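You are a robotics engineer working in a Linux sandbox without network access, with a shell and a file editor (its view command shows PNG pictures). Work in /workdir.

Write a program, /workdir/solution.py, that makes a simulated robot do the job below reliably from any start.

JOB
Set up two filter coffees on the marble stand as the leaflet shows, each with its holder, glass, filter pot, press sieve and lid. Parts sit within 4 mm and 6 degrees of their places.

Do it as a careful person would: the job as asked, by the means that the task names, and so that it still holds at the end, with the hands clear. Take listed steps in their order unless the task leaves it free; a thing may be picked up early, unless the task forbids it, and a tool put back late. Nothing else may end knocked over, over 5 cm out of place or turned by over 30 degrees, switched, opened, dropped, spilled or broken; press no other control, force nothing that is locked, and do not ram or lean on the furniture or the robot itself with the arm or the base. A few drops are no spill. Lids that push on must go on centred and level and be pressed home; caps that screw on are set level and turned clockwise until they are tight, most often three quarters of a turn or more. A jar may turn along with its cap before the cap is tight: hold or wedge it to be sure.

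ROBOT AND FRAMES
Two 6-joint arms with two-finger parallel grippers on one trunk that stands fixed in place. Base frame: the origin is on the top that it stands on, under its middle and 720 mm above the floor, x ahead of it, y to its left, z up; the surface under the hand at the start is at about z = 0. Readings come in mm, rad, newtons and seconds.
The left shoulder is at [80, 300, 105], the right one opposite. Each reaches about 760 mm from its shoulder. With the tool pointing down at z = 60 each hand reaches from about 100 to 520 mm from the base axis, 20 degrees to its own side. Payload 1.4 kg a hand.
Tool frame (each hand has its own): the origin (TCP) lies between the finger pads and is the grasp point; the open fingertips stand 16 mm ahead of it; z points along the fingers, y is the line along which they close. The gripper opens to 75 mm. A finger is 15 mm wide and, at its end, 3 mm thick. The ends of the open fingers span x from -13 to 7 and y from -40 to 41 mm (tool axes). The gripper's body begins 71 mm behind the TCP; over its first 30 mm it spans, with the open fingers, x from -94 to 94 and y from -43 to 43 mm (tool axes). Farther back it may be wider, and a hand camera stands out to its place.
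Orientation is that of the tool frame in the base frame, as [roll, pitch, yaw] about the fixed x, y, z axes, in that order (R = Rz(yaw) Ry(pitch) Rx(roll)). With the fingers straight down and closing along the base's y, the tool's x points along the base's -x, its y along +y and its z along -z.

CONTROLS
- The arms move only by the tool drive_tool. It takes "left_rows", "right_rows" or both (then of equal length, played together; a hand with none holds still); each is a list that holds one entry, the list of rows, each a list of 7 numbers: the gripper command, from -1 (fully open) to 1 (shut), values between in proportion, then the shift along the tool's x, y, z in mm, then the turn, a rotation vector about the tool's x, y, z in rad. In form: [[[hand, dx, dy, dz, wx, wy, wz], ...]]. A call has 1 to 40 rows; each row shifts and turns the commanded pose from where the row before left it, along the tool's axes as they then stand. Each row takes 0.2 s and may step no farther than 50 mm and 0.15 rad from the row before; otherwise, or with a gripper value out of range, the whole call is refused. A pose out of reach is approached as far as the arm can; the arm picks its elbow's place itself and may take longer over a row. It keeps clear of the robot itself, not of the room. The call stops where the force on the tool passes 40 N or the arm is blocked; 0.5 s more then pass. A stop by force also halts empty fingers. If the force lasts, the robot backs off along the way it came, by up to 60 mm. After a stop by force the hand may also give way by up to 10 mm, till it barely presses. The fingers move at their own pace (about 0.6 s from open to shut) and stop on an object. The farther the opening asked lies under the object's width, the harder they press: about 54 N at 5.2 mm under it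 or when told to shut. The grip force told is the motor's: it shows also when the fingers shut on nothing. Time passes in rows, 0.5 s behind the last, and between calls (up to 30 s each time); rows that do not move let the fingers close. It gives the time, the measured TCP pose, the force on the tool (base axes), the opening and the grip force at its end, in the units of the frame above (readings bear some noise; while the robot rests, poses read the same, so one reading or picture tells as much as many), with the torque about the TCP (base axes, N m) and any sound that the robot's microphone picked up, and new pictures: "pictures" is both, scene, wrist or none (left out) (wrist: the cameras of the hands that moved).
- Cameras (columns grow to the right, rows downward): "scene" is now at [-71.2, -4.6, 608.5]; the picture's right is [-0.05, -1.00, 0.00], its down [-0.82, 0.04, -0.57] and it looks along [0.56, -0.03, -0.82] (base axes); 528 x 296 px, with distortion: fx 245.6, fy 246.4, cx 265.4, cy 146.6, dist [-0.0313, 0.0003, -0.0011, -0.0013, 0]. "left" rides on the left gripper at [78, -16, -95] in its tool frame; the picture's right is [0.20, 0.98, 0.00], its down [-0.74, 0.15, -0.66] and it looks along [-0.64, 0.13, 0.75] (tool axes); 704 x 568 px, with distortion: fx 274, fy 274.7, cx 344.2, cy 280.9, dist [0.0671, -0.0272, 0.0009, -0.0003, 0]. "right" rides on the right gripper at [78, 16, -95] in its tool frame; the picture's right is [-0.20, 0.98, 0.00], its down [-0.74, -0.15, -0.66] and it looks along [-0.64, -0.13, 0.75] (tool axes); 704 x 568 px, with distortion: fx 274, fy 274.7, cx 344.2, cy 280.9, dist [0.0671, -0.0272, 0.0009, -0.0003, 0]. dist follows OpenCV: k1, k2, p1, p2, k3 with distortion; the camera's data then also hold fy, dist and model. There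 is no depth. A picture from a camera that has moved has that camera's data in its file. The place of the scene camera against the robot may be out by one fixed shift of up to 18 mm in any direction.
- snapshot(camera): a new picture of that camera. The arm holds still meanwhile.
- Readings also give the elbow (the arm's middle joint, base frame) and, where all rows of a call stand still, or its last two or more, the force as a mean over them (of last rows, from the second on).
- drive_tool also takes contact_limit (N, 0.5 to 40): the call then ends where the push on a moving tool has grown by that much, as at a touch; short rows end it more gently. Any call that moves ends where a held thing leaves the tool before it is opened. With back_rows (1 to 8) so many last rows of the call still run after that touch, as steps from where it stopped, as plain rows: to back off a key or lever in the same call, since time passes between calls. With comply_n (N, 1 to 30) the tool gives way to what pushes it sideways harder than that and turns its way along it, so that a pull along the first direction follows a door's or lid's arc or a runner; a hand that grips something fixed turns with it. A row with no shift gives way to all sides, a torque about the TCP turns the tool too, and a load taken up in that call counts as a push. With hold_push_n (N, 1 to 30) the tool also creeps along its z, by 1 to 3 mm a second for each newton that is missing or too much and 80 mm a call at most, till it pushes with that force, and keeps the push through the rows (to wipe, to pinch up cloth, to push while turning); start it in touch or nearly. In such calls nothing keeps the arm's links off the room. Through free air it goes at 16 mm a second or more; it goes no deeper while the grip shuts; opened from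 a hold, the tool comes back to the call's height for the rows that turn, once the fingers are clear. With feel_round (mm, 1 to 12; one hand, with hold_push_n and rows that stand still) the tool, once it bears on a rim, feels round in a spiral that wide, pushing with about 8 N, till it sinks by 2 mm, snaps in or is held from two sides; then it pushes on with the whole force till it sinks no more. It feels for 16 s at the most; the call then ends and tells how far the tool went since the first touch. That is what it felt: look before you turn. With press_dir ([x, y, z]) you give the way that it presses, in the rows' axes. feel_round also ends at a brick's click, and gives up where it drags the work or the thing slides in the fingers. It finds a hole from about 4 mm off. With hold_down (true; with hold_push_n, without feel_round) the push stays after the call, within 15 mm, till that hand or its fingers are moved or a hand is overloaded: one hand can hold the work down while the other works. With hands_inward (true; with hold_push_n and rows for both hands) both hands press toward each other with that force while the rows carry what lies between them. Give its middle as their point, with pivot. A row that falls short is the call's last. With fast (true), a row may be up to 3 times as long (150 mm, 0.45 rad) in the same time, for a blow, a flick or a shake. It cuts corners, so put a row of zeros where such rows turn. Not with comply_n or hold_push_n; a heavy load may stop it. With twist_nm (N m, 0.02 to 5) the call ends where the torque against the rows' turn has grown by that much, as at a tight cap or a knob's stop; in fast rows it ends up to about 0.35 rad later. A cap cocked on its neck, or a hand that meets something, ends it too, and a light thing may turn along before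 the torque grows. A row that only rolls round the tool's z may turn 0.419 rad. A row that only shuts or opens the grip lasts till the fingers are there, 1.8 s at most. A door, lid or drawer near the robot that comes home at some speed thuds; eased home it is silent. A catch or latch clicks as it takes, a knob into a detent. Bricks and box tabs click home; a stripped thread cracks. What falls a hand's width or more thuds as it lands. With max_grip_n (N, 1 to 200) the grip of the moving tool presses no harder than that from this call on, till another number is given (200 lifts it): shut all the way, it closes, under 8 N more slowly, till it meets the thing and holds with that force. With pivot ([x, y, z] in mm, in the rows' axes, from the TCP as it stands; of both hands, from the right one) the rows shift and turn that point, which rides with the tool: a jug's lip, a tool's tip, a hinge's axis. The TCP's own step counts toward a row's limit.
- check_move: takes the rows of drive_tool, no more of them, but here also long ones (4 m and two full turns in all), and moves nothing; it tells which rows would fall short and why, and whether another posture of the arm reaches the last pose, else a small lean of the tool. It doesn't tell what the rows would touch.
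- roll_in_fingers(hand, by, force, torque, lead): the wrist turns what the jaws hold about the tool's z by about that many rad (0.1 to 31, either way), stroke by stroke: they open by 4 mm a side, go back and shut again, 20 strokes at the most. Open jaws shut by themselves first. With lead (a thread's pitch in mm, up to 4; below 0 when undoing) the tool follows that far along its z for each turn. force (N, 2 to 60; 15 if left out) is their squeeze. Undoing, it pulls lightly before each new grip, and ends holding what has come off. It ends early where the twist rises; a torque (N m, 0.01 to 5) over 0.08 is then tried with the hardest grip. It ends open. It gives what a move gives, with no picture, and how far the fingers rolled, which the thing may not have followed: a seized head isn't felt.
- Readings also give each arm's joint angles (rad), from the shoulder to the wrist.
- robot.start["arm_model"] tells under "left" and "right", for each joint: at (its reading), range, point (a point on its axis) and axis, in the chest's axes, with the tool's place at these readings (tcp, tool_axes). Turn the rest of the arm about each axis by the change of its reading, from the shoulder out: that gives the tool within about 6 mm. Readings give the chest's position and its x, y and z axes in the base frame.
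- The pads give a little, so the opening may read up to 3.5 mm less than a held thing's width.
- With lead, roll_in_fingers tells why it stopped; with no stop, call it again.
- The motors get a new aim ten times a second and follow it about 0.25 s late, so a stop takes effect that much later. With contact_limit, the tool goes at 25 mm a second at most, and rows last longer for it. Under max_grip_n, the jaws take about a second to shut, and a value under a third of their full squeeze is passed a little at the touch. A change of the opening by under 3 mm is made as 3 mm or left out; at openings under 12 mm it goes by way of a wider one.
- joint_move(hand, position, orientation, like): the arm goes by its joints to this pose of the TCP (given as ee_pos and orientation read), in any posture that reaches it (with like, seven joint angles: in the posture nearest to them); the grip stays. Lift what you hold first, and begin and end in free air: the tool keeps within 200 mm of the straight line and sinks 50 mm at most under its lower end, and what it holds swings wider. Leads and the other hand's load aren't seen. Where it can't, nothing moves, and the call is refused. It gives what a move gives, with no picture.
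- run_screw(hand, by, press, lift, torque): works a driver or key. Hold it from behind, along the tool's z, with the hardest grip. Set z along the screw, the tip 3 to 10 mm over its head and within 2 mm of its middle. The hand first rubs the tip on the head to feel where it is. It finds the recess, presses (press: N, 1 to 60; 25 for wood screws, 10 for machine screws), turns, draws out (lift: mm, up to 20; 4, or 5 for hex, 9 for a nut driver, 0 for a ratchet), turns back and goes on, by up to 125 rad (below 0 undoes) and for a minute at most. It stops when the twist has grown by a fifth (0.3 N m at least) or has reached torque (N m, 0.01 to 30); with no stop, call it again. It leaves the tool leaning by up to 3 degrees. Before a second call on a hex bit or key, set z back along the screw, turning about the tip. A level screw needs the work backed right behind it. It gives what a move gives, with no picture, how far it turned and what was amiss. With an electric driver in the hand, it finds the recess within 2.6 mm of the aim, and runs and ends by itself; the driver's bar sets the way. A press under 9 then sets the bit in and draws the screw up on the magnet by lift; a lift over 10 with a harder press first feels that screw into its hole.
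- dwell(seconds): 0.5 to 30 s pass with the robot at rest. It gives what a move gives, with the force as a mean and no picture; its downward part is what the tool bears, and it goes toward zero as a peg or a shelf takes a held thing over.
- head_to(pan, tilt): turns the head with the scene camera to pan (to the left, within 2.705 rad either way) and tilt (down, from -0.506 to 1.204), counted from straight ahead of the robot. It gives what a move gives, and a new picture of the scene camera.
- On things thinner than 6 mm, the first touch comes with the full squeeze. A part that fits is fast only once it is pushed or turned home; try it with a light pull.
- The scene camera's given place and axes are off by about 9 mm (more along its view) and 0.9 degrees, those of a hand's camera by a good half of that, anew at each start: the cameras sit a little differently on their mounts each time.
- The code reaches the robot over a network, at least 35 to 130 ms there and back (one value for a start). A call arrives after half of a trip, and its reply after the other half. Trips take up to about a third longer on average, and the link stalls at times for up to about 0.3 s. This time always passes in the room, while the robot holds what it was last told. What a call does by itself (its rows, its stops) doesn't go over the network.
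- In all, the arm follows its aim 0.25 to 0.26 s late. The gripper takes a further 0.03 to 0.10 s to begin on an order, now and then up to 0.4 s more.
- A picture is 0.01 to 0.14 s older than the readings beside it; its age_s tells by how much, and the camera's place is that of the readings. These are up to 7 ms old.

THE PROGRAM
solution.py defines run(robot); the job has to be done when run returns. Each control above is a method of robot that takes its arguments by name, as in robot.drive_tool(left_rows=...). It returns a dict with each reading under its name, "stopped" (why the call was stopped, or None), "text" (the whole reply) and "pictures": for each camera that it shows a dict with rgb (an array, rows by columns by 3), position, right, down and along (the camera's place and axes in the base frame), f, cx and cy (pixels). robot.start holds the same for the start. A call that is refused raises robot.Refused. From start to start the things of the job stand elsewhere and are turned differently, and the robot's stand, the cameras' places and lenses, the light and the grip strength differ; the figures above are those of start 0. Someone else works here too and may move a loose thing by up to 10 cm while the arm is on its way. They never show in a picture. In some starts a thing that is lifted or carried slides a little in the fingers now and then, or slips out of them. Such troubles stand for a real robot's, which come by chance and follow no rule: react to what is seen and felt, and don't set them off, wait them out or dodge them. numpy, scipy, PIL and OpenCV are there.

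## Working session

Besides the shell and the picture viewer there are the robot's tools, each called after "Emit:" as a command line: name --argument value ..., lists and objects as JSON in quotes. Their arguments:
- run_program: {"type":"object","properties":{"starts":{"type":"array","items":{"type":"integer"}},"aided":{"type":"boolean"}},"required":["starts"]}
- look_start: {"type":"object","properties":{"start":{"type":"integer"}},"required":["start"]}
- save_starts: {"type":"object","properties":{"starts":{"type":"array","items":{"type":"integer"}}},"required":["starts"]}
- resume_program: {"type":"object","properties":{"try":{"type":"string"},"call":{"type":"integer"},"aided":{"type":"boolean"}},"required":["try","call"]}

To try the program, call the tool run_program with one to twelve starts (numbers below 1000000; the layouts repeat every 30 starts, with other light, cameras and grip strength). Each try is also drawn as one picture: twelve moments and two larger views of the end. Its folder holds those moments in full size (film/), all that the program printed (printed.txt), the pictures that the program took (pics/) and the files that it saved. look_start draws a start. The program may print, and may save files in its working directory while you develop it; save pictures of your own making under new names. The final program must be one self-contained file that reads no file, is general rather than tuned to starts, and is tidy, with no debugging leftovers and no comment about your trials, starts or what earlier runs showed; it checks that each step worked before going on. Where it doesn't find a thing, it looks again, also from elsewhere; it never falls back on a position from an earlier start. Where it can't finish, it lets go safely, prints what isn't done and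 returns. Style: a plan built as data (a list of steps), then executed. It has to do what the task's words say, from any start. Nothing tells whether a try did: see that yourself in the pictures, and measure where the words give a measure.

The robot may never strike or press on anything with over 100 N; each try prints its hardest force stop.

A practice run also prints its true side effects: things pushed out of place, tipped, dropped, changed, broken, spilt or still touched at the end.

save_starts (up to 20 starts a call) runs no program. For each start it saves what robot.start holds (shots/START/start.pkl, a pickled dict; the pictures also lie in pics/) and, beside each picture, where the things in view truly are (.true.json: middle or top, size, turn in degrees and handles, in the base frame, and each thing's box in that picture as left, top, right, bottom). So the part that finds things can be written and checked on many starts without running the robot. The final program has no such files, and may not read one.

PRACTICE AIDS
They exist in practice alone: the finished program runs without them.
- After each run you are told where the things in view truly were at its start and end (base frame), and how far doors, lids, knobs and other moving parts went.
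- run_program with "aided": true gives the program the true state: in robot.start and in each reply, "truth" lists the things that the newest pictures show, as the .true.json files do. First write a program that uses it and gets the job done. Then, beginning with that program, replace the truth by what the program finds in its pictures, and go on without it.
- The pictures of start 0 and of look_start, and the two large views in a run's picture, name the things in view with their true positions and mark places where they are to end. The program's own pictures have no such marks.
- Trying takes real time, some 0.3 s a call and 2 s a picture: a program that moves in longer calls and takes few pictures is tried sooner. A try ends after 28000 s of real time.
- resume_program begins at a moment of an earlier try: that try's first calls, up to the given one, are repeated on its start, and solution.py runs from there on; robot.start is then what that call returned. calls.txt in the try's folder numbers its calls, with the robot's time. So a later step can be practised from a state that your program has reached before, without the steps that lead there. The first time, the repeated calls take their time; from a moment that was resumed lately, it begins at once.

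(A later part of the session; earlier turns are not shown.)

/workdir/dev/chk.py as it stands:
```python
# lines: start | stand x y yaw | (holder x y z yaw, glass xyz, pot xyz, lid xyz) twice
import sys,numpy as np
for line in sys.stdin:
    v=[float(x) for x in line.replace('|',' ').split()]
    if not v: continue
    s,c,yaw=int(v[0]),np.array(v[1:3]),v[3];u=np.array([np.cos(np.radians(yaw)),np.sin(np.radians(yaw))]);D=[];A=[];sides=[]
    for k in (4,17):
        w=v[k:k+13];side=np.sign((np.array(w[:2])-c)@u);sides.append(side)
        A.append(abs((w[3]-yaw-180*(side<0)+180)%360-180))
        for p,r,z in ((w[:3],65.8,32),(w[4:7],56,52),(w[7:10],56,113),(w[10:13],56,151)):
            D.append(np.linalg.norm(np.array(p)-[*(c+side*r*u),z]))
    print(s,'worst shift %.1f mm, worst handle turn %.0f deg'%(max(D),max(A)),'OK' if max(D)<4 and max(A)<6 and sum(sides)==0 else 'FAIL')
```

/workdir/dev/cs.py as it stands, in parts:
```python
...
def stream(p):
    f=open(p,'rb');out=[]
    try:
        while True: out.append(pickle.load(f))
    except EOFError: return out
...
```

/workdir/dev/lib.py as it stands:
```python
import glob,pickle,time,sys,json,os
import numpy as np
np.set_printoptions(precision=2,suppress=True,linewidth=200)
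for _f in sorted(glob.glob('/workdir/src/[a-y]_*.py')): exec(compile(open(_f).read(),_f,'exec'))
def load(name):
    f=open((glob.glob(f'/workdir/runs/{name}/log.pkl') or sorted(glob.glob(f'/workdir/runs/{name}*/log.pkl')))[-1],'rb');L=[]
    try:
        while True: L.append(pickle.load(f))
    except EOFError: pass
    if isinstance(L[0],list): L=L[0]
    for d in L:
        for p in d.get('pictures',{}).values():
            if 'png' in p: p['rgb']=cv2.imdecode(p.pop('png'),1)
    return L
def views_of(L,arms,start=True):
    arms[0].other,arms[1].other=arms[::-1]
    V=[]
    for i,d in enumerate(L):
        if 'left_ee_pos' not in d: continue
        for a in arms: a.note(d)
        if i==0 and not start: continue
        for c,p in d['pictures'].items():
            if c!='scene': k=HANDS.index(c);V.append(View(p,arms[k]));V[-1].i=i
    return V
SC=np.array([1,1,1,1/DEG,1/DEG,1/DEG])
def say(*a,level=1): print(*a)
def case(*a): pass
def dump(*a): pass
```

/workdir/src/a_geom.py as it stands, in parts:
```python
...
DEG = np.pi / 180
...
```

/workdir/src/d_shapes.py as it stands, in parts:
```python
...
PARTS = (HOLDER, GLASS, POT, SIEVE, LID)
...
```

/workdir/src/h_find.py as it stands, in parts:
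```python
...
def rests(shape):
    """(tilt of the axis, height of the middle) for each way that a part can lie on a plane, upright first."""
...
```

Emit:
run_program --starts '[1204,1537,1819,2125,2429,2718,3026,3312]'

```text
start 1204: the program ran to its end; ended at 921 s after 367 calls; force stops 0; side effects: none; picture: runs/024_start1204/film.png
truly, at the start (base frame, mm): marble stand middle [356.0, -28.0, 9.0], turned -151.0 degrees; glass holder middle [288.0, 361.0, 34.0], turned 74.0 degrees; coffee glass middle [386.0, 230.0, 50.0], turned 77.0 degrees; filter pot middle [404.0, 132.0, 39.0], turned -14.0 degrees; press sieve middle [439.0, 369.0, 23.0], turned 95.0 degrees; filter lid middle [258.0, 212.0, 26.0], turned 93.0 degrees; glass holder middle [174.0, -229.0, 28.0], turned 125.0 degrees; coffee glass middle [530.0, -464.0, 27.0], turned 7.0 degrees; filter pot middle [478.0, -294.0, 39.0], turned -174.0 degrees; press sieve middle [405.0, -219.0, 27.0], turned -30.0 degrees; filter lid middle [287.0, -337.0, 26.0], turned 134.0 degrees; right filter coffee parts board middle [349.0, -283.0, 5.0], turned -85.0 degrees; left filter coffee parts board middle [357.0, 235.0, 5.0], turned -90.0 degrees; filter coffee leaflet middle [622.0, -30.0, 133.0], turned -90.0 degrees
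truly, at the end (base frame, mm): marble stand middle [356.0, -28.0, 9.0], turned -151.0 degrees; glass holder middle [413.0, 4.0, 32.0], turned 29.0 degrees; coffee glass middle [405.0, -1.0, 52.0], turned 52.0 degrees; filter pot middle [405.0, -1.0, 113.0], turned -34.0 degrees; filter lid middle [405.0, 0.0, 151.0], turned 104.0 degrees; glass holder middle [299.0, -60.0, 32.0], turned -151.0 degrees; coffee glass middle [307.0, -56.0, 52.0], turned -177.0 degrees; filter pot middle [307.0, -55.0, 113.0], turned -129.0 degrees; filter lid middle [306.0, -56.0, 151.0], turned -121.0 degrees; right filter coffee parts board middle [349.0, -283.0, 5.0], turned -85.0 degrees; left filter coffee parts board middle [357.0, 235.0, 5.0], turned -90.0 degrees
Both filter coffees are set up.

start 1537: the program ran to its end; ended at 982 s after 392 calls; force stops 0; side effects: none; picture: runs/024_start1537/film.png
truly, at the start (base frame, mm): marble stand middle [331.0, 8.0, 9.0], turned 171.0 degrees; glass holder middle [210.0, 340.0, 34.0], turned 137.0 degrees; coffee glass middle [466.0, 464.0, 27.0], turned -175.0 degrees; filter pot middle [420.0, 180.0, 39.0], turned -1.0 degrees; press sieve middle [362.0, 271.0, 27.0], turned -87.0 degrees; filter lid middle [236.0, 199.0, 26.0], turned 31.0 degrees; glass holder middle [284.0, -322.0, 34.0], turned -86.0 degrees; coffee glass middle [564.0, -234.0, 27.0], turned 100.0 degrees; filter pot middle [417.0, -117.0, 35.0], turned 168.0 degrees; press sieve middle [360.0, -256.0, 27.0], turned -86.0 degrees; filter lid middle [235.0, -236.0, 26.0], turned -10.0 degrees; left filter coffee parts board middle [357.0, 271.0, 5.0], turned -87.0 degrees; right filter coffee parts board middle [355.0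, -257.0, 5.0], turned -86.0 degrees; filter coffee leaflet middle [622.0, 20.0, 133.0], turned -90.0 degrees
truly, at the end (base frame, mm): marble stand middle [331.0, 8.0, 9.0], turned 170.0 degrees; glass holder middle [266.0, 20.0, 32.0], turned 171.0 degrees; coffee glass middle [277.0, 19.0, 52.0], turned 104.0 degrees; filter pot middle [277.0, 19.0, 113.0], turned -70.0 degrees; filter lid middle [276.0, 19.0, 151.0], turned 55.0 degrees; glass holder middle [396.0, -2.0, 32.0], turned -10.0 degrees; coffee glass middle [387.0, 0.0, 52.0], turned -164.0 degrees; filter pot middle [387.0, 0.0, 113.0], turned 156.0 degrees; filter lid middle [386.0, -1.0, 151.0], turned 0.0 degrees; right filter coffee parts board middle [355.0, -257.0, 5.0], turned -86.0 degrees; left filter coffee parts board middle [357.0, 271.0, 5.0], turned -87.0 degrees
Both filter coffees are set up.

start 1819: the program ran to its end; ended at 846 s after 352 calls; force stops 0; side effects: none; picture: runs/024_start1819/film.png
truly, at the start (base frame, mm): marble stand middle [348.0, -135.0, 9.0], turned 5.0 degrees; glass holder middle [135.0, 59.0, 27.0], turned 141.0 degrees; coffee glass middle [454.0, 222.0, 50.0], turned -164.0 degrees; filter pot middle [327.0, 71.0, 39.0], turned -25.0 degrees; press sieve middle [335.0, 249.0, 25.0], turned 155.0 degrees; filter lid middle [235.0, 64.0, 26.0], turned -95.0 degrees; glass holder middle [289.0, -501.0, 31.0], turned 14.0 degrees; coffee glass middle [397.0, -460.0, 50.0], turned -108.0 degrees; filter pot middle [463.0, -308.0, 39.0], turned 176.0 degrees; press sieve middle [347.0, -309.0, 27.0], turned 120.0 degrees; filter lid middle [241.0, -344.0, 26.0], turned 93.0 degrees; right filter coffee parts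 board middle [357.0, -367.0, 5.0], turned -89.0 degrees; left filter coffee parts board middle [316.0, 122.0, 5.0], turned -95.0 degrees; filter coffee leaflet middle [624.0, -149.0, 133.0], turned -91.0 degrees
truly, at the end (base frame, mm): marble stand middle [348.0, -135.0, 9.0], turned 5.0 degrees; glass holder middle [283.0, -140.0, 32.0], turned -175.0 degrees; coffee glass middle [293.0, -139.0, 52.0], turned 169.0 degrees; filter pot middle [293.0, -140.0, 113.0], turned 3.0 degrees; filter lid middle [292.0, -140.0, 151.0], turned -107.0 degrees; glass holder middle [413.0, -128.0, 32.0], turned 6.0 degrees; coffee glass middle [403.0, -129.0, 52.0], turned -72.0 degrees; filter pot middle [404.0, -129.0, 113.0], turned -142.0 degrees; filter lid middle [403.0, -130.0, 151.0], turned 90.0 degrees; right filter coffee parts board middle [357.0, -367.0, 5.0], turned -89.0 degrees; left filter coffee parts board middle [316.0, 122.0, 5.0], turned -95.0 degrees
Both filter coffees are set up.

start 2125: the program ran to its end; ended at 885 s after 358 calls; force stops 0; side effects: none; picture: runs/024_start2125/film.png
truly, at the start (base frame, mm): marble stand middle [368.0, -57.0, 9.0], turned 22.0 degrees; glass holder middle [259.0, 350.0, 31.0], turned 174.0 degrees; coffee glass middle [487.0, 367.0, 27.0], turned -17.0 degrees; filter pot middle [419.0, 116.0, 39.0], turned -39.0 degrees; press sieve middle [328.0, 154.0, 27.0], turned 118.0 degrees; filter lid middle [222.0, 190.0, 26.0], turned 67.0 degrees; glass holder middle [167.0, -234.0, 24.0], turned -101.0 degrees; coffee glass middle [342.0, -411.0, 50.0], turned -4.0 degrees; filter pot middle [502.0, -425.0, 34.0], turned 62.0 degrees; press sieve middle [435.0, -250.0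, 27.0], turned 157.0 degrees; filter lid middle [264.0, -205.0, 26.0], turned 69.0 degrees; right filter coffee parts board middle [343.0, -294.0, 5.0], turned -89.0 degrees; left filter coffee parts board middle [330.0, 202.0, 5.0], turned -99.0 degrees; filter coffee leaflet middle [627.0, -12.0, 133.0], turned -90.0 degrees
truly, at the end (base frame, mm): marble stand middle [368.0, -57.0, 9.0], turned 22.0 degrees; glass holder middle [307.0, -81.0, 32.0], turned -158.0 degrees; coffee glass middle [316.0, -78.0, 52.0], turned -157.0 degrees; filter pot middle [317.0, -78.0, 113.0], turned -120.0 degrees; filter lid middle [316.0, -79.0, 151.0], turned 59.0 degrees; glass holder middle [428.0, -33.0, 32.0], turned 22.0 degrees; coffee glass middle [420.0, -37.0, 52.0], turned 14.0 degrees; filter pot middle [420.0, -35.0, 113.0], turned 135.0 degrees; filter lid middle [420.0, -35.0, 151.0], turned 92.0 degrees; right filter coffee parts board middle [343.0, -294.0, 5.0], turned -89.0 degrees; left filter coffee parts board middle [330.0, 202.0, 5.0], turned -99.0 degrees
Both filter coffees are set up.

start 2429: the program ran to its end; ended at 1127 s after 434 calls; force stops 0; side effects: none; picture: runs/024_start2429/film.png
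truly, at the start (base frame, mm): marble stand middle [229.0, 56.0, 9.0], turned -151.0 degrees; glass holder middle [156.0, 373.0, 28.0], turned -107.0 degrees; coffee glass middle [532.0, 450.0, 27.0], turned -69.0 degrees; filter pot middle [374.0, 310.0, 39.0], turned 44.0 degrees; press sieve middle [350.0, 434.0, 27.0], turned -53.0 degrees; filter lid middle [215.0, 249.0, 26.0], turned 115.0 degrees; glass holder middle [282.0, -255.0, 34.0], turned -90.0 degrees; coffee glass middle [521.0, -391.0, 27.0], turned 26.0 degrees; filter pot middle [466.0, -120.0, 39.0], turned 158.0 degrees; press sieve middle [390.0, -267.0, 27.0], turned 28.0 degrees; filter lid middle [192.0, -144.0, 17.0], turned -107.0 degrees; right filter coffee parts board middle [357.0, -195.0, 5.0], turned -90.0 degrees; left filter coffee parts board middle [329.0, 346.0, 5.0], turned -84.0 degrees; filter coffee leaflet middle [629.0, 90.0, 133.0], turned -90.0 degrees
truly, at the end (base frame, mm): marble stand middle [229.0, 56.0, 9.0], turned -151.0 degrees; glass holder middle [287.0, 88.0, 32.0], turned 29.0 degrees; coffee glass middle [277.0, 84.0, 52.0], turned -49.0 degrees; filter pot middle [278.0, 83.0, 113.0], turned 13.0 degrees; filter lid middle [279.0, 82.0, 151.0], turned 138.0 degrees; glass holder middle [171.0, 25.0, 32.0], turned -151.0 degrees; coffee glass middle [180.0, 30.0, 52.0], turned -133.0 degrees; filter pot middle [180.0, 29.0, 113.0], turned -114.0 degrees; filter lid middle [181.0, 29.0, 151.0], turned -38.0 degrees; left filter coffee parts board middle [329.0, 346.0, 5.0], turned -84.0 degrees; right filter coffee parts board middle [357.0, -195.0, 5.0], turned -90.0 degrees
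The left coffee's holder is not where it was.
Both filter coffees are set up.

start 2718: the program ran to its end; ended at 1083 s after 450 calls; force stops 0; side effects: none; picture: runs/024_start2718/film.png
truly, at the start (base frame, mm): marble stand middle [381.0, -27.0, 9.0], turned 168.0 degrees; glass holder middle [211.0, 314.0, 34.0], turned -41.0 degrees; coffee glass middle [485.0, 417.0, 27.0], turned 170.0 degrees; filter pot middle [336.0, 155.0, 39.0], turned 42.0 degrees; press sieve middle [374.0, 292.0, 27.0], turned -103.0 degrees; filter lid middle [240.0, 167.0, 26.0], turned -8.0 degrees; glass holder middle [297.0, -400.0, 34.0], turned 66.0 degrees; coffee glass middle [413.0, -487.0, 27.0], turned 168.0 degrees; filter pot middle [513.0, -333.0, 35.0], turned -144.0 degrees; press sieve middle [305.0, -263.0, 27.0], turned -31.0 degrees; filter lid middle [194.0, -187.0, 21.0], turned 52.0 degrees; left filter coffee parts board middle [326.0, 257.0, 5.0], turned -104.0 degrees; right filter coffee parts board middle [357.0, -295.0, 5.0], turned -90.0 degrees; filter coffee leaflet middle [617.0, -32.0, 133.0], turned -91.0 degrees
truly, at the end (base frame, mm): marble stand middle [381.0, -27.0, 9.0], turned 168.0 degrees; glass holder middle [317.0, -13.0, 32.0], turned 167.0 degrees; coffee glass middle [326.0, -16.0, 52.0], turned 109.0 degrees; filter pot middle [327.0, -15.0, 113.0], turned -29.0 degrees; filter lid middle [326.0, -15.0, 151.0], turned -58.0 degrees; glass holder middle [445.0, -41.0, 32.0], turned -12.0 degrees; coffee glass middle [436.0, -39.0, 52.0], turned -63.0 degrees; filter pot middle [436.0, -38.0, 113.0], turned -83.0 degrees; filter lid middle [436.0, -38.0, 151.0], turned 158.0 degrees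; left filter coffee parts board middle [326.0, 257.0, 5.0], turned -104.0 degrees; right filter coffee parts board middle [357.0, -295.0, 5.0], turned -90.0 degrees
The right coffee's glass is not exactly in its place.
Both filter coffees are set up.

start 3026: the program ran to its end; ended at 6947 s after 1280 calls; force stops 0; side effects: none; picture: runs/024_start3026/film.png
truly, at the start (base frame, mm): marble stand middle [265.0, -128.0, 9.0], turned -62.0 degrees; glass holder middle [228.0, 297.0, 29.0], turned 146.0 degrees; coffee glass middle [483.0, 196.0, 50.0], turned -155.0 degrees; filter pot middle [439.0, 27.0, 39.0], turned -118.0 degrees; press sieve middle [352.0, 239.0, 27.0], turned -40.0 degrees; filter lid middle [248.0, 113.0, 26.0], turned 21.0 degrees; glass holder middle [183.0, -384.0, 30.0], turned -77.0 degrees; coffee glass middle [443.0, -588.0, 27.0], turned -178.0 degrees; filter pot middle [445.0, -344.0, 39.0], turned 90.0 degrees; press sieve middle [351.0, -391.0, 27.0], turned -90.0 degrees; filter lid middle [283.0, -486.0, 26.0], turned -3.0 degrees; left filter coffee parts board middle [351.0, 142.0, 5.0], turned -95.0 degrees; right filter coffee parts board middle [346.0, -391.0, 5.0], turned -90.0 degrees
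truly, at the end (base frame, mm): marble stand middle [265.0, -128.0, 9.0], turned -62.0 degrees; glass holder middle [234.0, -69.0, 32.0], turned 118.0 degrees; coffee glass middle [239.0, -79.0, 52.0], turned 171.0 degrees; filter pot middle [239.0, -79.0, 113.0], turned -47.0 degrees; press sieve middle [238.0, -78.0, 123.0], turned -28.0 degrees; filter lid middle [259.0, -8.0, 28.0], turned 5.0 degrees; glass holder middle [296.0, -186.0, 32.0], turned -62.0 degrees; coffee glass middle [291.0, -177.0, 52.0], turned -17.0 degrees; filter pot middle [291.0, -178.0, 113.0], turned 112.0 degrees; press sieve middle [292.0, -178.0, 123.0], turned -98.0 degrees; filter lid middle [283.0, -486.0, 26.0], turned -3.0 degrees; right filter coffee parts board middle [346.0, -391.0, 5.0], turned -90.0 degrees; left filter coffee parts board middle [351.0, 142.0, 5.0], turned -95.0 degrees
A move was cut short: stopped in row 12 (left hand): the held thing left the tool; the commanded pose is now the measured one.
The left coffee's lid is not where it was.
The left coffee's lid is not where it was.
The left coffee's lid is not where it was.
The left coffee's lid is not to be found.
The left coffee's lid is not to be found.
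The left coffee's lid is not where it was.
No hand can move the left coffee's lid.
No hand can move the left coffee's lid.
The left coffee's lid is not where it was.
The left coffee's lid is not to be found.
No hand can move the left coffee's lid.
No hand can move the left coffee's lid.
The left coffee's lid is not where it was.
Not in place: the left coffee's lid, the right coffee's lid.

start 3312: the program ran to its end; ended at 951 s after 361 calls; force stops 0; side effects: none; picture: runs/024_start3312/film.png
truly, at the start (base frame, mm): marble stand middle [282.0, 65.0, 9.0], turned 173.0 degrees; glass holder middle [249.0, 479.0, 28.0], turned 84.0 degrees; coffee glass middle [452.0, 405.0, 50.0], turned -51.0 degrees; filter pot middle [461.0, 235.0, 39.0], turned 151.0 degrees; press sieve middle [342.0, 212.0, 25.0], turned -25.0 degrees; filter lid middle [246.0, 288.0, 26.0], turned -144.0 degrees; glass holder middle [284.0, -287.0, 34.0], turned -71.0 degrees; coffee glass middle [577.0, -324.0, 27.0], turned 98.0 degrees; filter pot middle [453.0, -139.0, 39.0], turned 52.0 degrees; press sieve middle [377.0, -321.0, 27.0], turned -158.0 degrees; filter lid middle [223.0, -169.0, 26.0], turned 45.0 degrees; left filter coffee parts board middle [342.0, 342.0, 5.0], turned -85.0 degrees; right filter coffee parts board middle [354.0, -229.0, 5.0], turned -82.0 degrees; filter coffee leaflet middle [622.0, 70.0, 133.0], turned -90.0 degrees
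truly, at the end (base frame, mm): marble stand middle [282.0, 65.0, 9.0], turned 173.0 degrees; glass holder middle [348.0, 58.0, 32.0], turned -7.0 degrees; coffee glass middle [338.0, 58.0, 52.0], turned -145.0 degrees; filter pot middle [337.0, 58.0, 113.0], turned 75.0 degrees; filter lid middle [336.0, 58.0, 151.0], turned 146.0 degrees; glass holder middle [217.0, 74.0, 32.0], turned 173.0 degrees; coffee glass middle [226.0, 72.0, 52.0], turned 28.0 degrees; filter pot middle [226.0, 73.0, 113.0], turned 145.0 degrees; filter lid middle [227.0, 72.0, 151.0], turned 33.0 degrees; left filter coffee parts board middle [342.0, 342.0, 5.0], turned -85.0 degrees; right filter coffee parts board middle [354.0, -229.0, 5.0], turned -82.0 degrees
The left coffee's glass is not where it was.
Both filter coffees are set up.
```

```bash
cd /workdir; python dev/chk.py <<'EOF'
1204 | 356 -28 -151 | 413 4 32 29 405 -1 52 405 -1 113 405 0 151 | 299 -60 32 -151 307 -56 52 307 -55 113 306 -56 151
1537 | 331 8 170 | 266 20 32 171 277 19 52 277 19 113 276 19 151 | 396 -2 32 -10 387 0 52 387 0 113 386 -1 151
1819 | 348 -135 5 | 283 -140 32 -175 293 -139 52 293 -140 113 292 -140 151 | 413 -128 32 6 403 -129 52 404 -129 113 403 -130 151
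2125 | 368 -57 22 | 307 -81 32 -158 316 -78 52 317 -78 113 316 -79 151 | 428 -33 32 22 420 -37 52 420 -35 113 420 -35 151
2429 | 229 56 -151 | 287 88 32 29 277 84 52 278 83 113 279 82 151 | 171 25 32 -151 180 30 52 180 29 113 181 29 151
2718 | 381 -27 168 | 317 -13 32 167 326 -16 52 327 -15 113 326 -15 151 | 445 -41 32 -12 436 -39 52 436 -38 113 436 -38 151
3312 | 282 65 173 | 348 58 32 -7 338 58 52 337 58 113 336 58 151 | 217 74 32 173 226 72 52 226 73 113 227 72 151
EOF
ls runs/024_start3026/pics | wc -l; ls runs/024_start3026/pics | sed -n 200,260p | tr '\n' ' '; cat runs/024_start3026/pics/$(ls runs/024_start3026/pics | grep json | sed -n 110p); sed -n 325,345p runs/024_start3026/calls.txt
```

```text
1204 worst shift 1.3 mm, worst handle turn 0 deg OK
1537 worst shift 1.9 mm, worst handle turn 1 deg OK
1819 worst shift 1.4 mm, worst handle turn 1 deg OK
2125 worst shift 1.2 mm, worst handle turn 0 deg OK
2429 worst shift 1.5 mm, worst handle turn 0 deg OK
2718 worst shift 0.9 mm, worst handle turn 1 deg OK
3312 worst shift 1.6 mm, worst handle turn 0 deg OK
1604
1064_left.png 1065_left.json 1065_left.png 1068_left.json 1068_left.png 1069_left.json 1069_left.png 1070_left.json 1070_left.png 1071_left.json 1071_left.png 1073_right.json 1073_right.png 1074_right.json 1074_right.png 1075_right.json 1075_right.png 1076_right.json 1076_right.png 1078_left.json 1078_left.png 1079_left.json 1079_left.png 1081_right.json 1081_right.png 1082_right.json 1082_right.png 1083_right.json 1083_right.png 1084_right.json 1084_right.png 1087_left.json 1087_left.png 1090_right.json 1090_right.png 1091_right.json 1091_right.png 1092_right.json 1092_right.png 1095_left.json 1095_left.png 1096_left.json 1096_left.png 1097_left.json 1097_left.png 1098_left.json 1098_left.png 1099_left.json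 1099_left.png 1103_right.json 1103_right.png 1104_right.json 1104_right.png 1107_right.json 1107_right.png 1108_right.json 1108_right.png 1109_right.json 1109_right.png 1110_right.json 1110_right.png {"position": [257.6, 190.0, 197.4], "right": [0.9879, -0.1354, -0.0764], "down": [0.0282, -0.3277, 0.9444], "along": [-0.153, -0.935, -0.3199], "f": 274.0, "cx": 344.2, "cy": 280.9, "fy": 274.7, "dist": [0.0671, -0.0272, 0.0009, -0.0003, 0], "model": "radial", "age_s": 0.126}325 875.5 s drive_tool
326 881.4 s drive_tool
327 886.9 s drive_tool
328 893.1 s drive_tool
329 900.6 s drive_tool
330 904.4 s drive_tool
331 918.4 s drive_tool
332 926.7 s drive_tool
333 929.9 s drive_tool
334 932.5 s drive_tool
335 936.7 s drive_tool
336 950.8 s drive_tool
337 959.5 s drive_tool
338 960.3 s drive_tool
339 963.9 s drive_tool
340 966.7 s drive_tool
341 971.1 s drive_tool
342 981.0 s drive_tool
343 984.4 s drive_tool
344 987.2 s drive_tool
345 993.6 s drive_tool
```

View /workdir/runs/024_start3026/film.png

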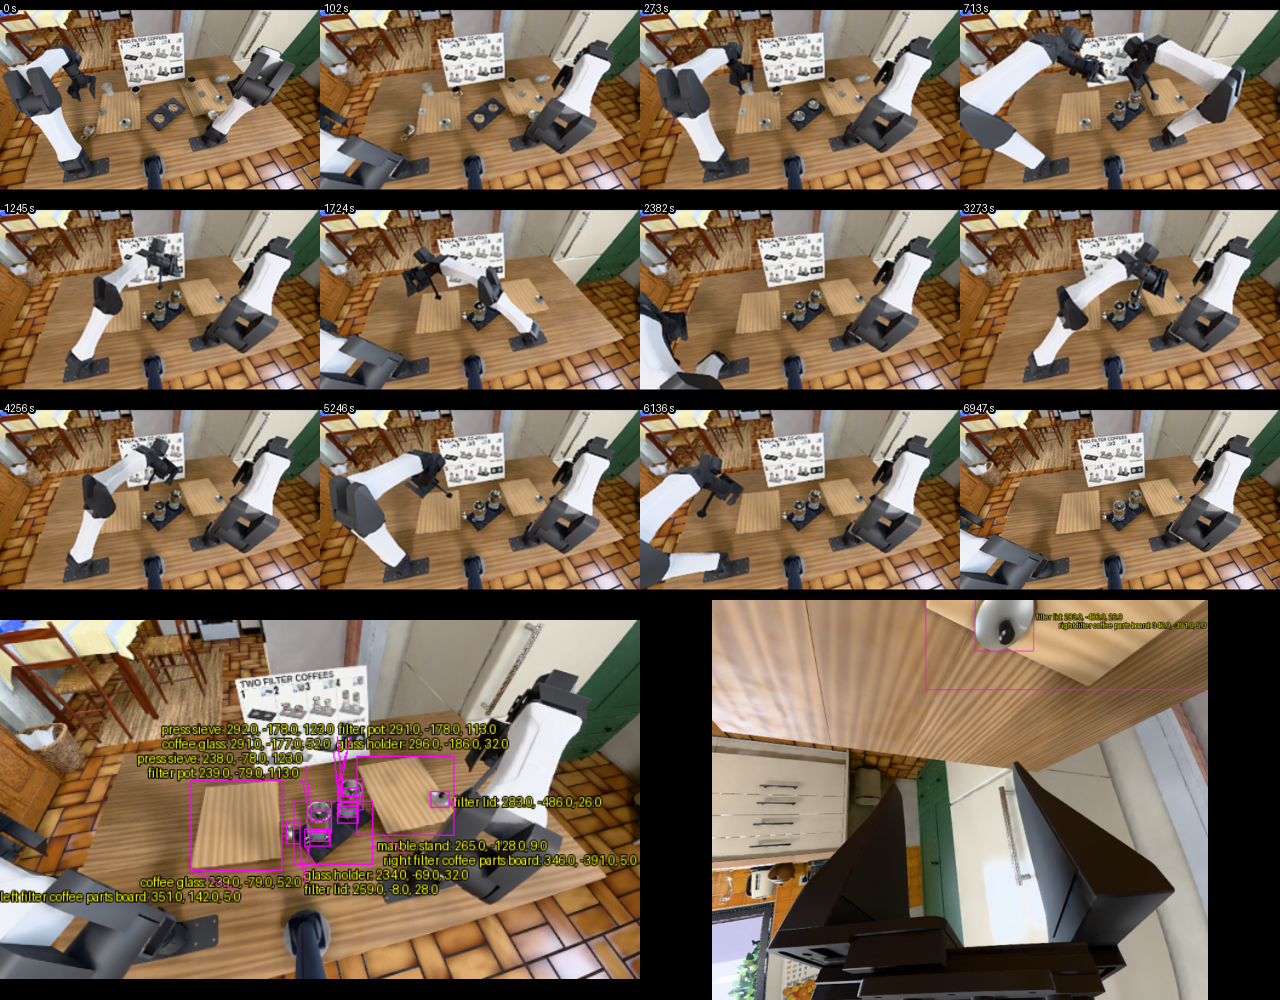

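```bash
cd /workdir && cat > dev/near.py <<'EOF'
# crops of a point in a try's saved pictures
import sys,glob,json,cv2,numpy as np
d=sys.argv[1];P=np.array(list(map(float,sys.argv[2:5])));lo,hi=map(int,sys.argv[5:7]);C=[]
for f in glob.glob(d+'/pics/*.json'):
    n=int(f.split('/')[-1].split('_')[0])
    if not lo<=n<=hi or 'scene' in f: continue
    j=json.load(open(f));R=np.array([j['right'],j['down'],j['along']]);l=R@(P-j['position'])
    if l[2]<50: continue
    x,y=l[:2]/l[2]*j['f']+(j['cx'],j['cy'])
    if 50<x<650 and 40<y<500: C.append((np.linalg.norm(l),n,f,x,y,np.array(j['position'])))
C.sort(key=lambda c:c[0]);K=[]
for c in C:
    if all(np.linalg.norm(c[5]-k[5])>50 for k in K): K.append(c)
T=[]
for r,n,f,x,y,e in K[:12]:
    im=cv2.imread(f[:-4]+'png');h=int(274*75/r);c=cv2.getRectSubPix(im,(2*h,2*h),(x,y));c=cv2.resize(c,(330,330),interpolation=cv2.INTER_CUBIC)
    cv2.putText(c,f'{n} {e.round().astype(int)}',(3,14),0,.5,(0,255,255),1);T.append(c)
while len(T)%4: T.append(T[0]*0)
cv2.imwrite('/workdir/v/a.png',np.vstack([np.hstack(T[i:i+4]) for i in range(0,len(T),4)]))
EOF
python dev/near.py runs/024_start3026 259 -8 28 340 1400; ls runs/024_start3026/pics | grep png | sort -n | sed -n 100,140p | tr '\n' ' '; sed -n 296,325p runs/024_start3026/calls.txt | tr '\n' ';'
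```

```text
299_right.png 301_right.png 309_left.png 309_right.png 312_left.png 312_right.png 335_left.png 335_right.png 338_left.png 339_left.png 349_left.png 350_left.png 351_left.png 352_left.png 356_right.png 357_right.png 358_right.png 359_right.png 360_right.png 361_right.png 364_left.png 365_left.png 367_right.png 368_right.png 369_right.png 370_right.png 373_left.png 374_left.png 376_right.png 377_right.png 378_right.png 379_right.png 383_left.png 384_left.png 385_left.png 386_left.png 387_left.png 388_left.png 389_left.png 391_left.png 394_right.png 296 739.4 s drive_tool;297 740.4 s drive_tool;298 746.8 s drive_tool;299 749.2 s drive_tool;300 750.5 s drive_tool;301 752.6 s drive_tool;302 753.6 s drive_tool;303 756.3 s drive_tool;304 758.5 s drive_tool;305 761.9 s drive_tool;306 762.9 s drive_tool;307 765.0 s drive_tool;308 768.3 s drive_tool;309 772.1 s drive_tool;310 775.3 s drive_tool;311 782.5 s drive_tool;312 792.4 s drive_tool;313 795.3 s drive_tool;314 803.0 s drive_tool;315 806.6 s drive_tool;316 818.7 s drive_tool;317 821.9 s drive_tool;318 828.8 s drive_tool;319 832.8 s drive_tool;320 840.8 s drive_tool;321 847.3 s drive_tool;322 850.7 s drive_tool;323 865.2 s drive_tool;324 872.7 s drive_tool;325 875.5 s drive_tool;
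```

View /workdir/v/a.png

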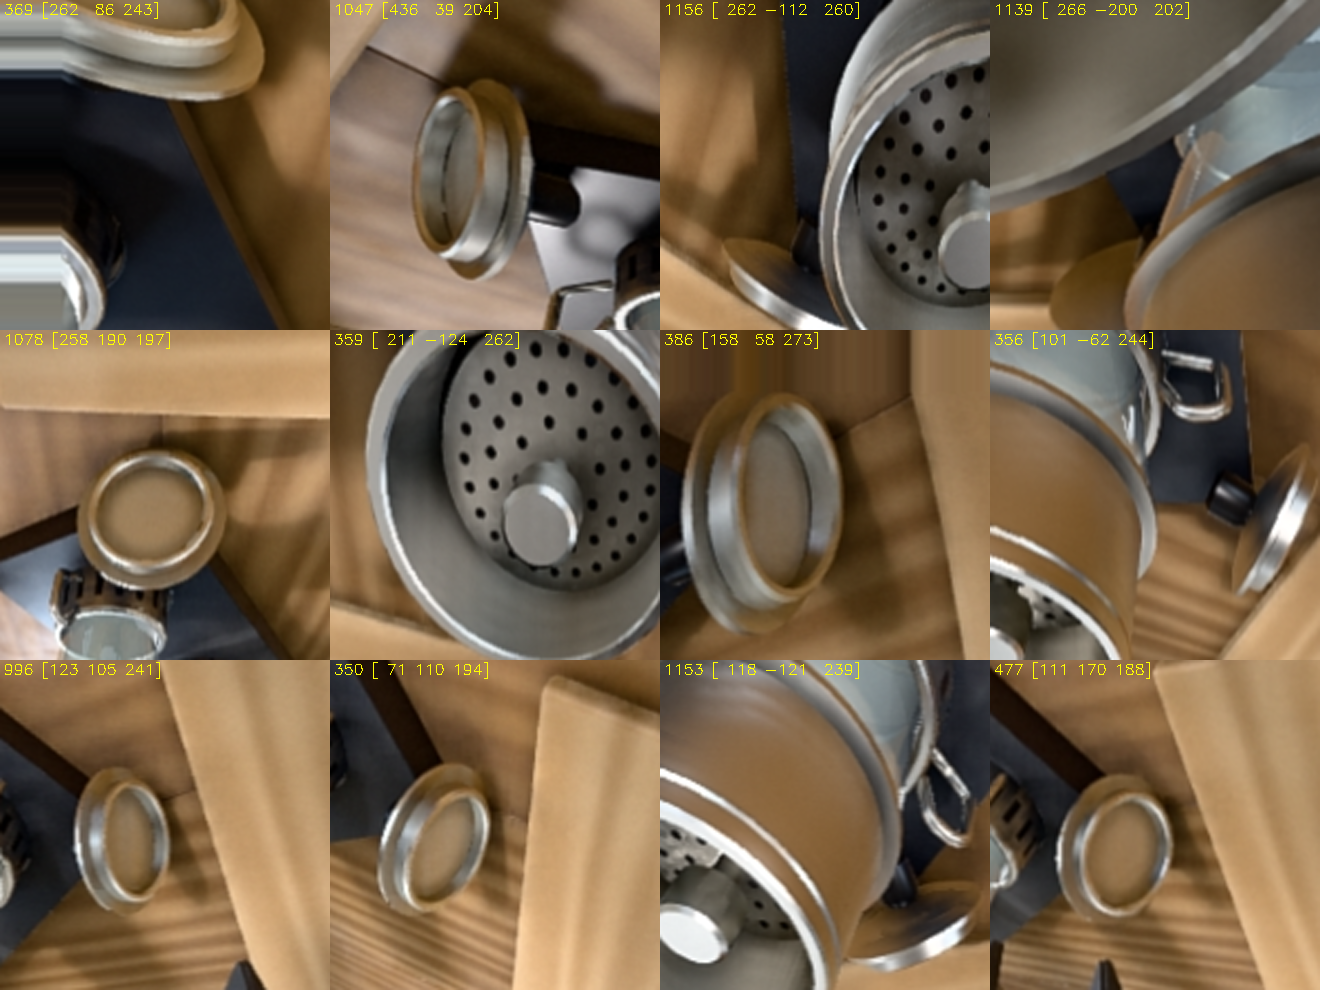

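```bash
cd /workdir && export OMP_NUM_THREADS=1; cat dev/vw.py | head -30; sed -n 343,350p runs/024_start3026/calls.txt; cat > dev/t61.py <<'EOF'
exec(open('/workdir/dev/cs.py').read())
import os
for d in sorted(glob.glob('/workdir/runs/0*')):
    if not os.path.exists(d+'/log.pkl') or not os.path.exists(d+'/printed.txt'): continue
    if not any(w in open(d+'/printed.txt').read()+(open(d+'/notes.txt').read() if os.path.exists(d+'/notes.txt') else '') for w in ('left the tool','slipped')): continue
    L=stream(d+'/log.pkl')
    for i,r in enumerate(L):
        if r.get('stopped') and 'left the tool' in r['stopped']:
            h='left' if '(left' in r['stopped'] else 'right';g=i
            while g>0 and L[g-1][h+'_gripper_force']>5: g-=1
            n=len(r['call'][1][h+'_rows'][0])
            print(d[-14:],i,r['stopped'][11:20],'of',n,'width',L[i-1][h+'_grip_width'],'calls since grip',i-g,'t',round(r['time_s']-L[g]['time_s'],1),'from',np.round(L[g][h+'_ee_pos']),'at',np.round(r[h+'_ee_pos']))
EOF
python dev/t61.py; python - <<'EOF'
exec(open('/workdir/dev/cs.py').read())
for s in PARTS: print(s.name,[(round(t/DEG),round(h,1)) for t,h in rests(s)])
EOF
```

```text
exec(open('/workdir/dev/lib.py').read())
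from PIL import Image
def virtual(v,target,size=600,span=260,up=UP):
    c=v.pose[:3,3];z=unit(target-c);x=unit(np.cross(z,up));y=np.cross(z,x)
    g=(np.arange(size)-size/2)*span/size
    P=target+g[None,:,None]*x+g[:,None,None]*y
    uv=v.project(P).astype(np.float32)
    im=cv2.remap(v.rgb,uv[...,0],uv[...,1],cv2.INTER_CUBIC)
    def pr(X):
        d=X-c;s=np.linalg.norm(target-c)/(d@z);return np.stack([d@x*s,d@y*s],-1)*size/span+size/2
    return im,pr
def sheet(ims,cols,name='v/a.png'):
    ims=list(ims)+[np.zeros_like(ims[0])]*(-len(ims)%cols)
    Image.fromarray(np.vstack([np.hstack(ims[i:i+cols]) for i in range(0,len(ims),cols)])).save('/workdir/'+name)
NAMES={'glass holder':HOLDER,'coffee glass':GLASS,'filter pot':POT,'press sieve':SIEVE,'filter lid':LID,'marble stand':STAND}
def truths(L):
    out={}
    for d in L:
        for o in d.get('truth') or []: out.setdefault((o['name'],tuple(np.round(np.array(o['centre'])/6))),o)
    return list(out.values())
def overlay(v,th,others=(),size=400,span=110,extra=(),up=UP,mid=None):
    im,pr=virtual(v,th.middle if mid is None else mid,size,span,up)
    for t in (th,*extra):
        P=visible_edges(v,t.shape,t.pose,[o for o in others if o is not t],3)[0]
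        for u in pr(carry(t.pose,P)): cv2.circle(im,tuple(np.round(u*4).astype(int)),3,(255,0,60) if t is th else (0,255,0),-1,cv2.LINE_AA,2)
    return im
def surveyed(name,n=24,verbose=False):
    L=load(name);arms=[Arm(h,L[0]) for h in HANDS];V=views_of(L,arms,False)[:n]
    f=f'/workdir/runs/{name}/cal.pkl'
    if not os.path.exists(f):
343 984.4 s drive_tool
344 987.2 s drive_tool
345 993.6 s drive_tool
346 999.0 s drive_tool
347 1007.7 s drive_tool
348 1008.4 s drive_tool
349 1012.8 s drive_tool
350 1026.3 s drive_tool
uns/012_start4 116 row 12 (r of 23 width 57.5 calls since grip 2 t 5.4 from [ 533. -484.   25.] at [ 442. -534.   60.]
uns/013_start5 230 row 11 (r of 40 width 56.7 calls since grip 2 t 5.1 from [ 218. -548.   35.] at [ 328. -510.  111.]
ns/017_start21 159 row 12 (l of 28 width 57.5 calls since grip 2 t 5.7 from [477. 269.  45.] at [369. 120. 133.]
ns/018_start10 112 row 9 (ri of 33 width 58.5 calls since grip 2 t 5.3 from [ 284. -344.   43.] at [ 283. -261.   92.]
ns/018_start15 39 row 10 (l of 29 width 58.5 calls since grip 2 t 5.3 from [225. 383.  35.] at [255. 313.  88.]
ns/019_start16 153 row 7 (le of 40 width 57.6 calls since grip 2 t 4.3 from [335. 670.  34.] at [343. 618.  70.]
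ns/019_start22 218 row 2 (le of 2 width 12.6 calls since grip 8 t 22.9 from [327. 199.  39.] at [298.  46. 191.]
ns/019_start22 306 row 7 (ri of 8 width 14.8 calls since grip 1 t 2.1 from [180. 259.  50.] at [181. 258.  71.]
holder [(0, np.float64(17.4)), (90, np.float64(29.1)), (180, np.float64(17.4))]
glass [(0, np.float64(40.0)), (86, np.float64(26.9)), (180, np.float64(40.0))]
pot [(0, np.float64(28.6)), (44, np.float64(37.1)), (95, np.float64(30.5)), (180, np.float64(28.6))]
sieve [(0, np.float64(16.8)), (122, np.float64(13.6)), (180, np.float64(16.8))]
lid [(0, np.float64(15.8)), (136, np.float64(15.4)), (180, np.float64(15.8))]
```

```bash
cd /workdir && export OMP_NUM_THREADS=1; head -12 dev/lib.py; ls runs/024_start3026/pics | grep png | sort -n | head -44 | tr '\n' ' '; ls shots | tr '\n' ' '
```

```text
import glob,pickle,time,sys,json,os
import numpy as np
np.set_printoptions(precision=2,suppress=True,linewidth=200)
for _f in sorted(glob.glob('/workdir/src/[a-y]_*.py')): exec(compile(open(_f).read(),_f,'exec'))
def load(name):
    f=open((glob.glob(f'/workdir/runs/{name}/log.pkl') or sorted(glob.glob(f'/workdir/runs/{name}*/log.pkl')))[-1],'rb');L=[]
    try:
        while True: L.append(pickle.load(f))
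    except EOFError: pass
    if isinstance(L[0],list): L=L[0]
    for d in L:
        for p in d.get('pictures',{}).values():
000_left.png 000_right.png 000_scene.png 002_left.png 002_right.png 004_left.png 004_right.png 005_left.png 005_right.png 006_left.png 006_right.png 008_left.png 008_right.png 009_left.png 009_right.png 011_left.png 011_right.png 012_left.png 012_right.png 013_left.png 013_right.png 015_left.png 015_right.png 017_left.png 017_right.png 018_left.png 018_right.png 020_left.png 020_right.png 023_left.png 024_left.png 026_left.png 027_left.png 030_right.png 032_right.png 033_right.png 034_right.png 038_left.png 040_left.png 052_left.png 052_right.png 055_left.png 055_right.png 070_left.png 0 1 10 11 12 13 14 15 16 17 18 19 2 20 21 22 23 24 25 26 27 28 29 3 4 5 6 7 8 9 
```

Emit:
save_starts --starts '[3026]'

```text
shots/3026: start.pkl, pics/000_scene.true.json, pics/000_right.true.json, pics/000_left.true.json
```

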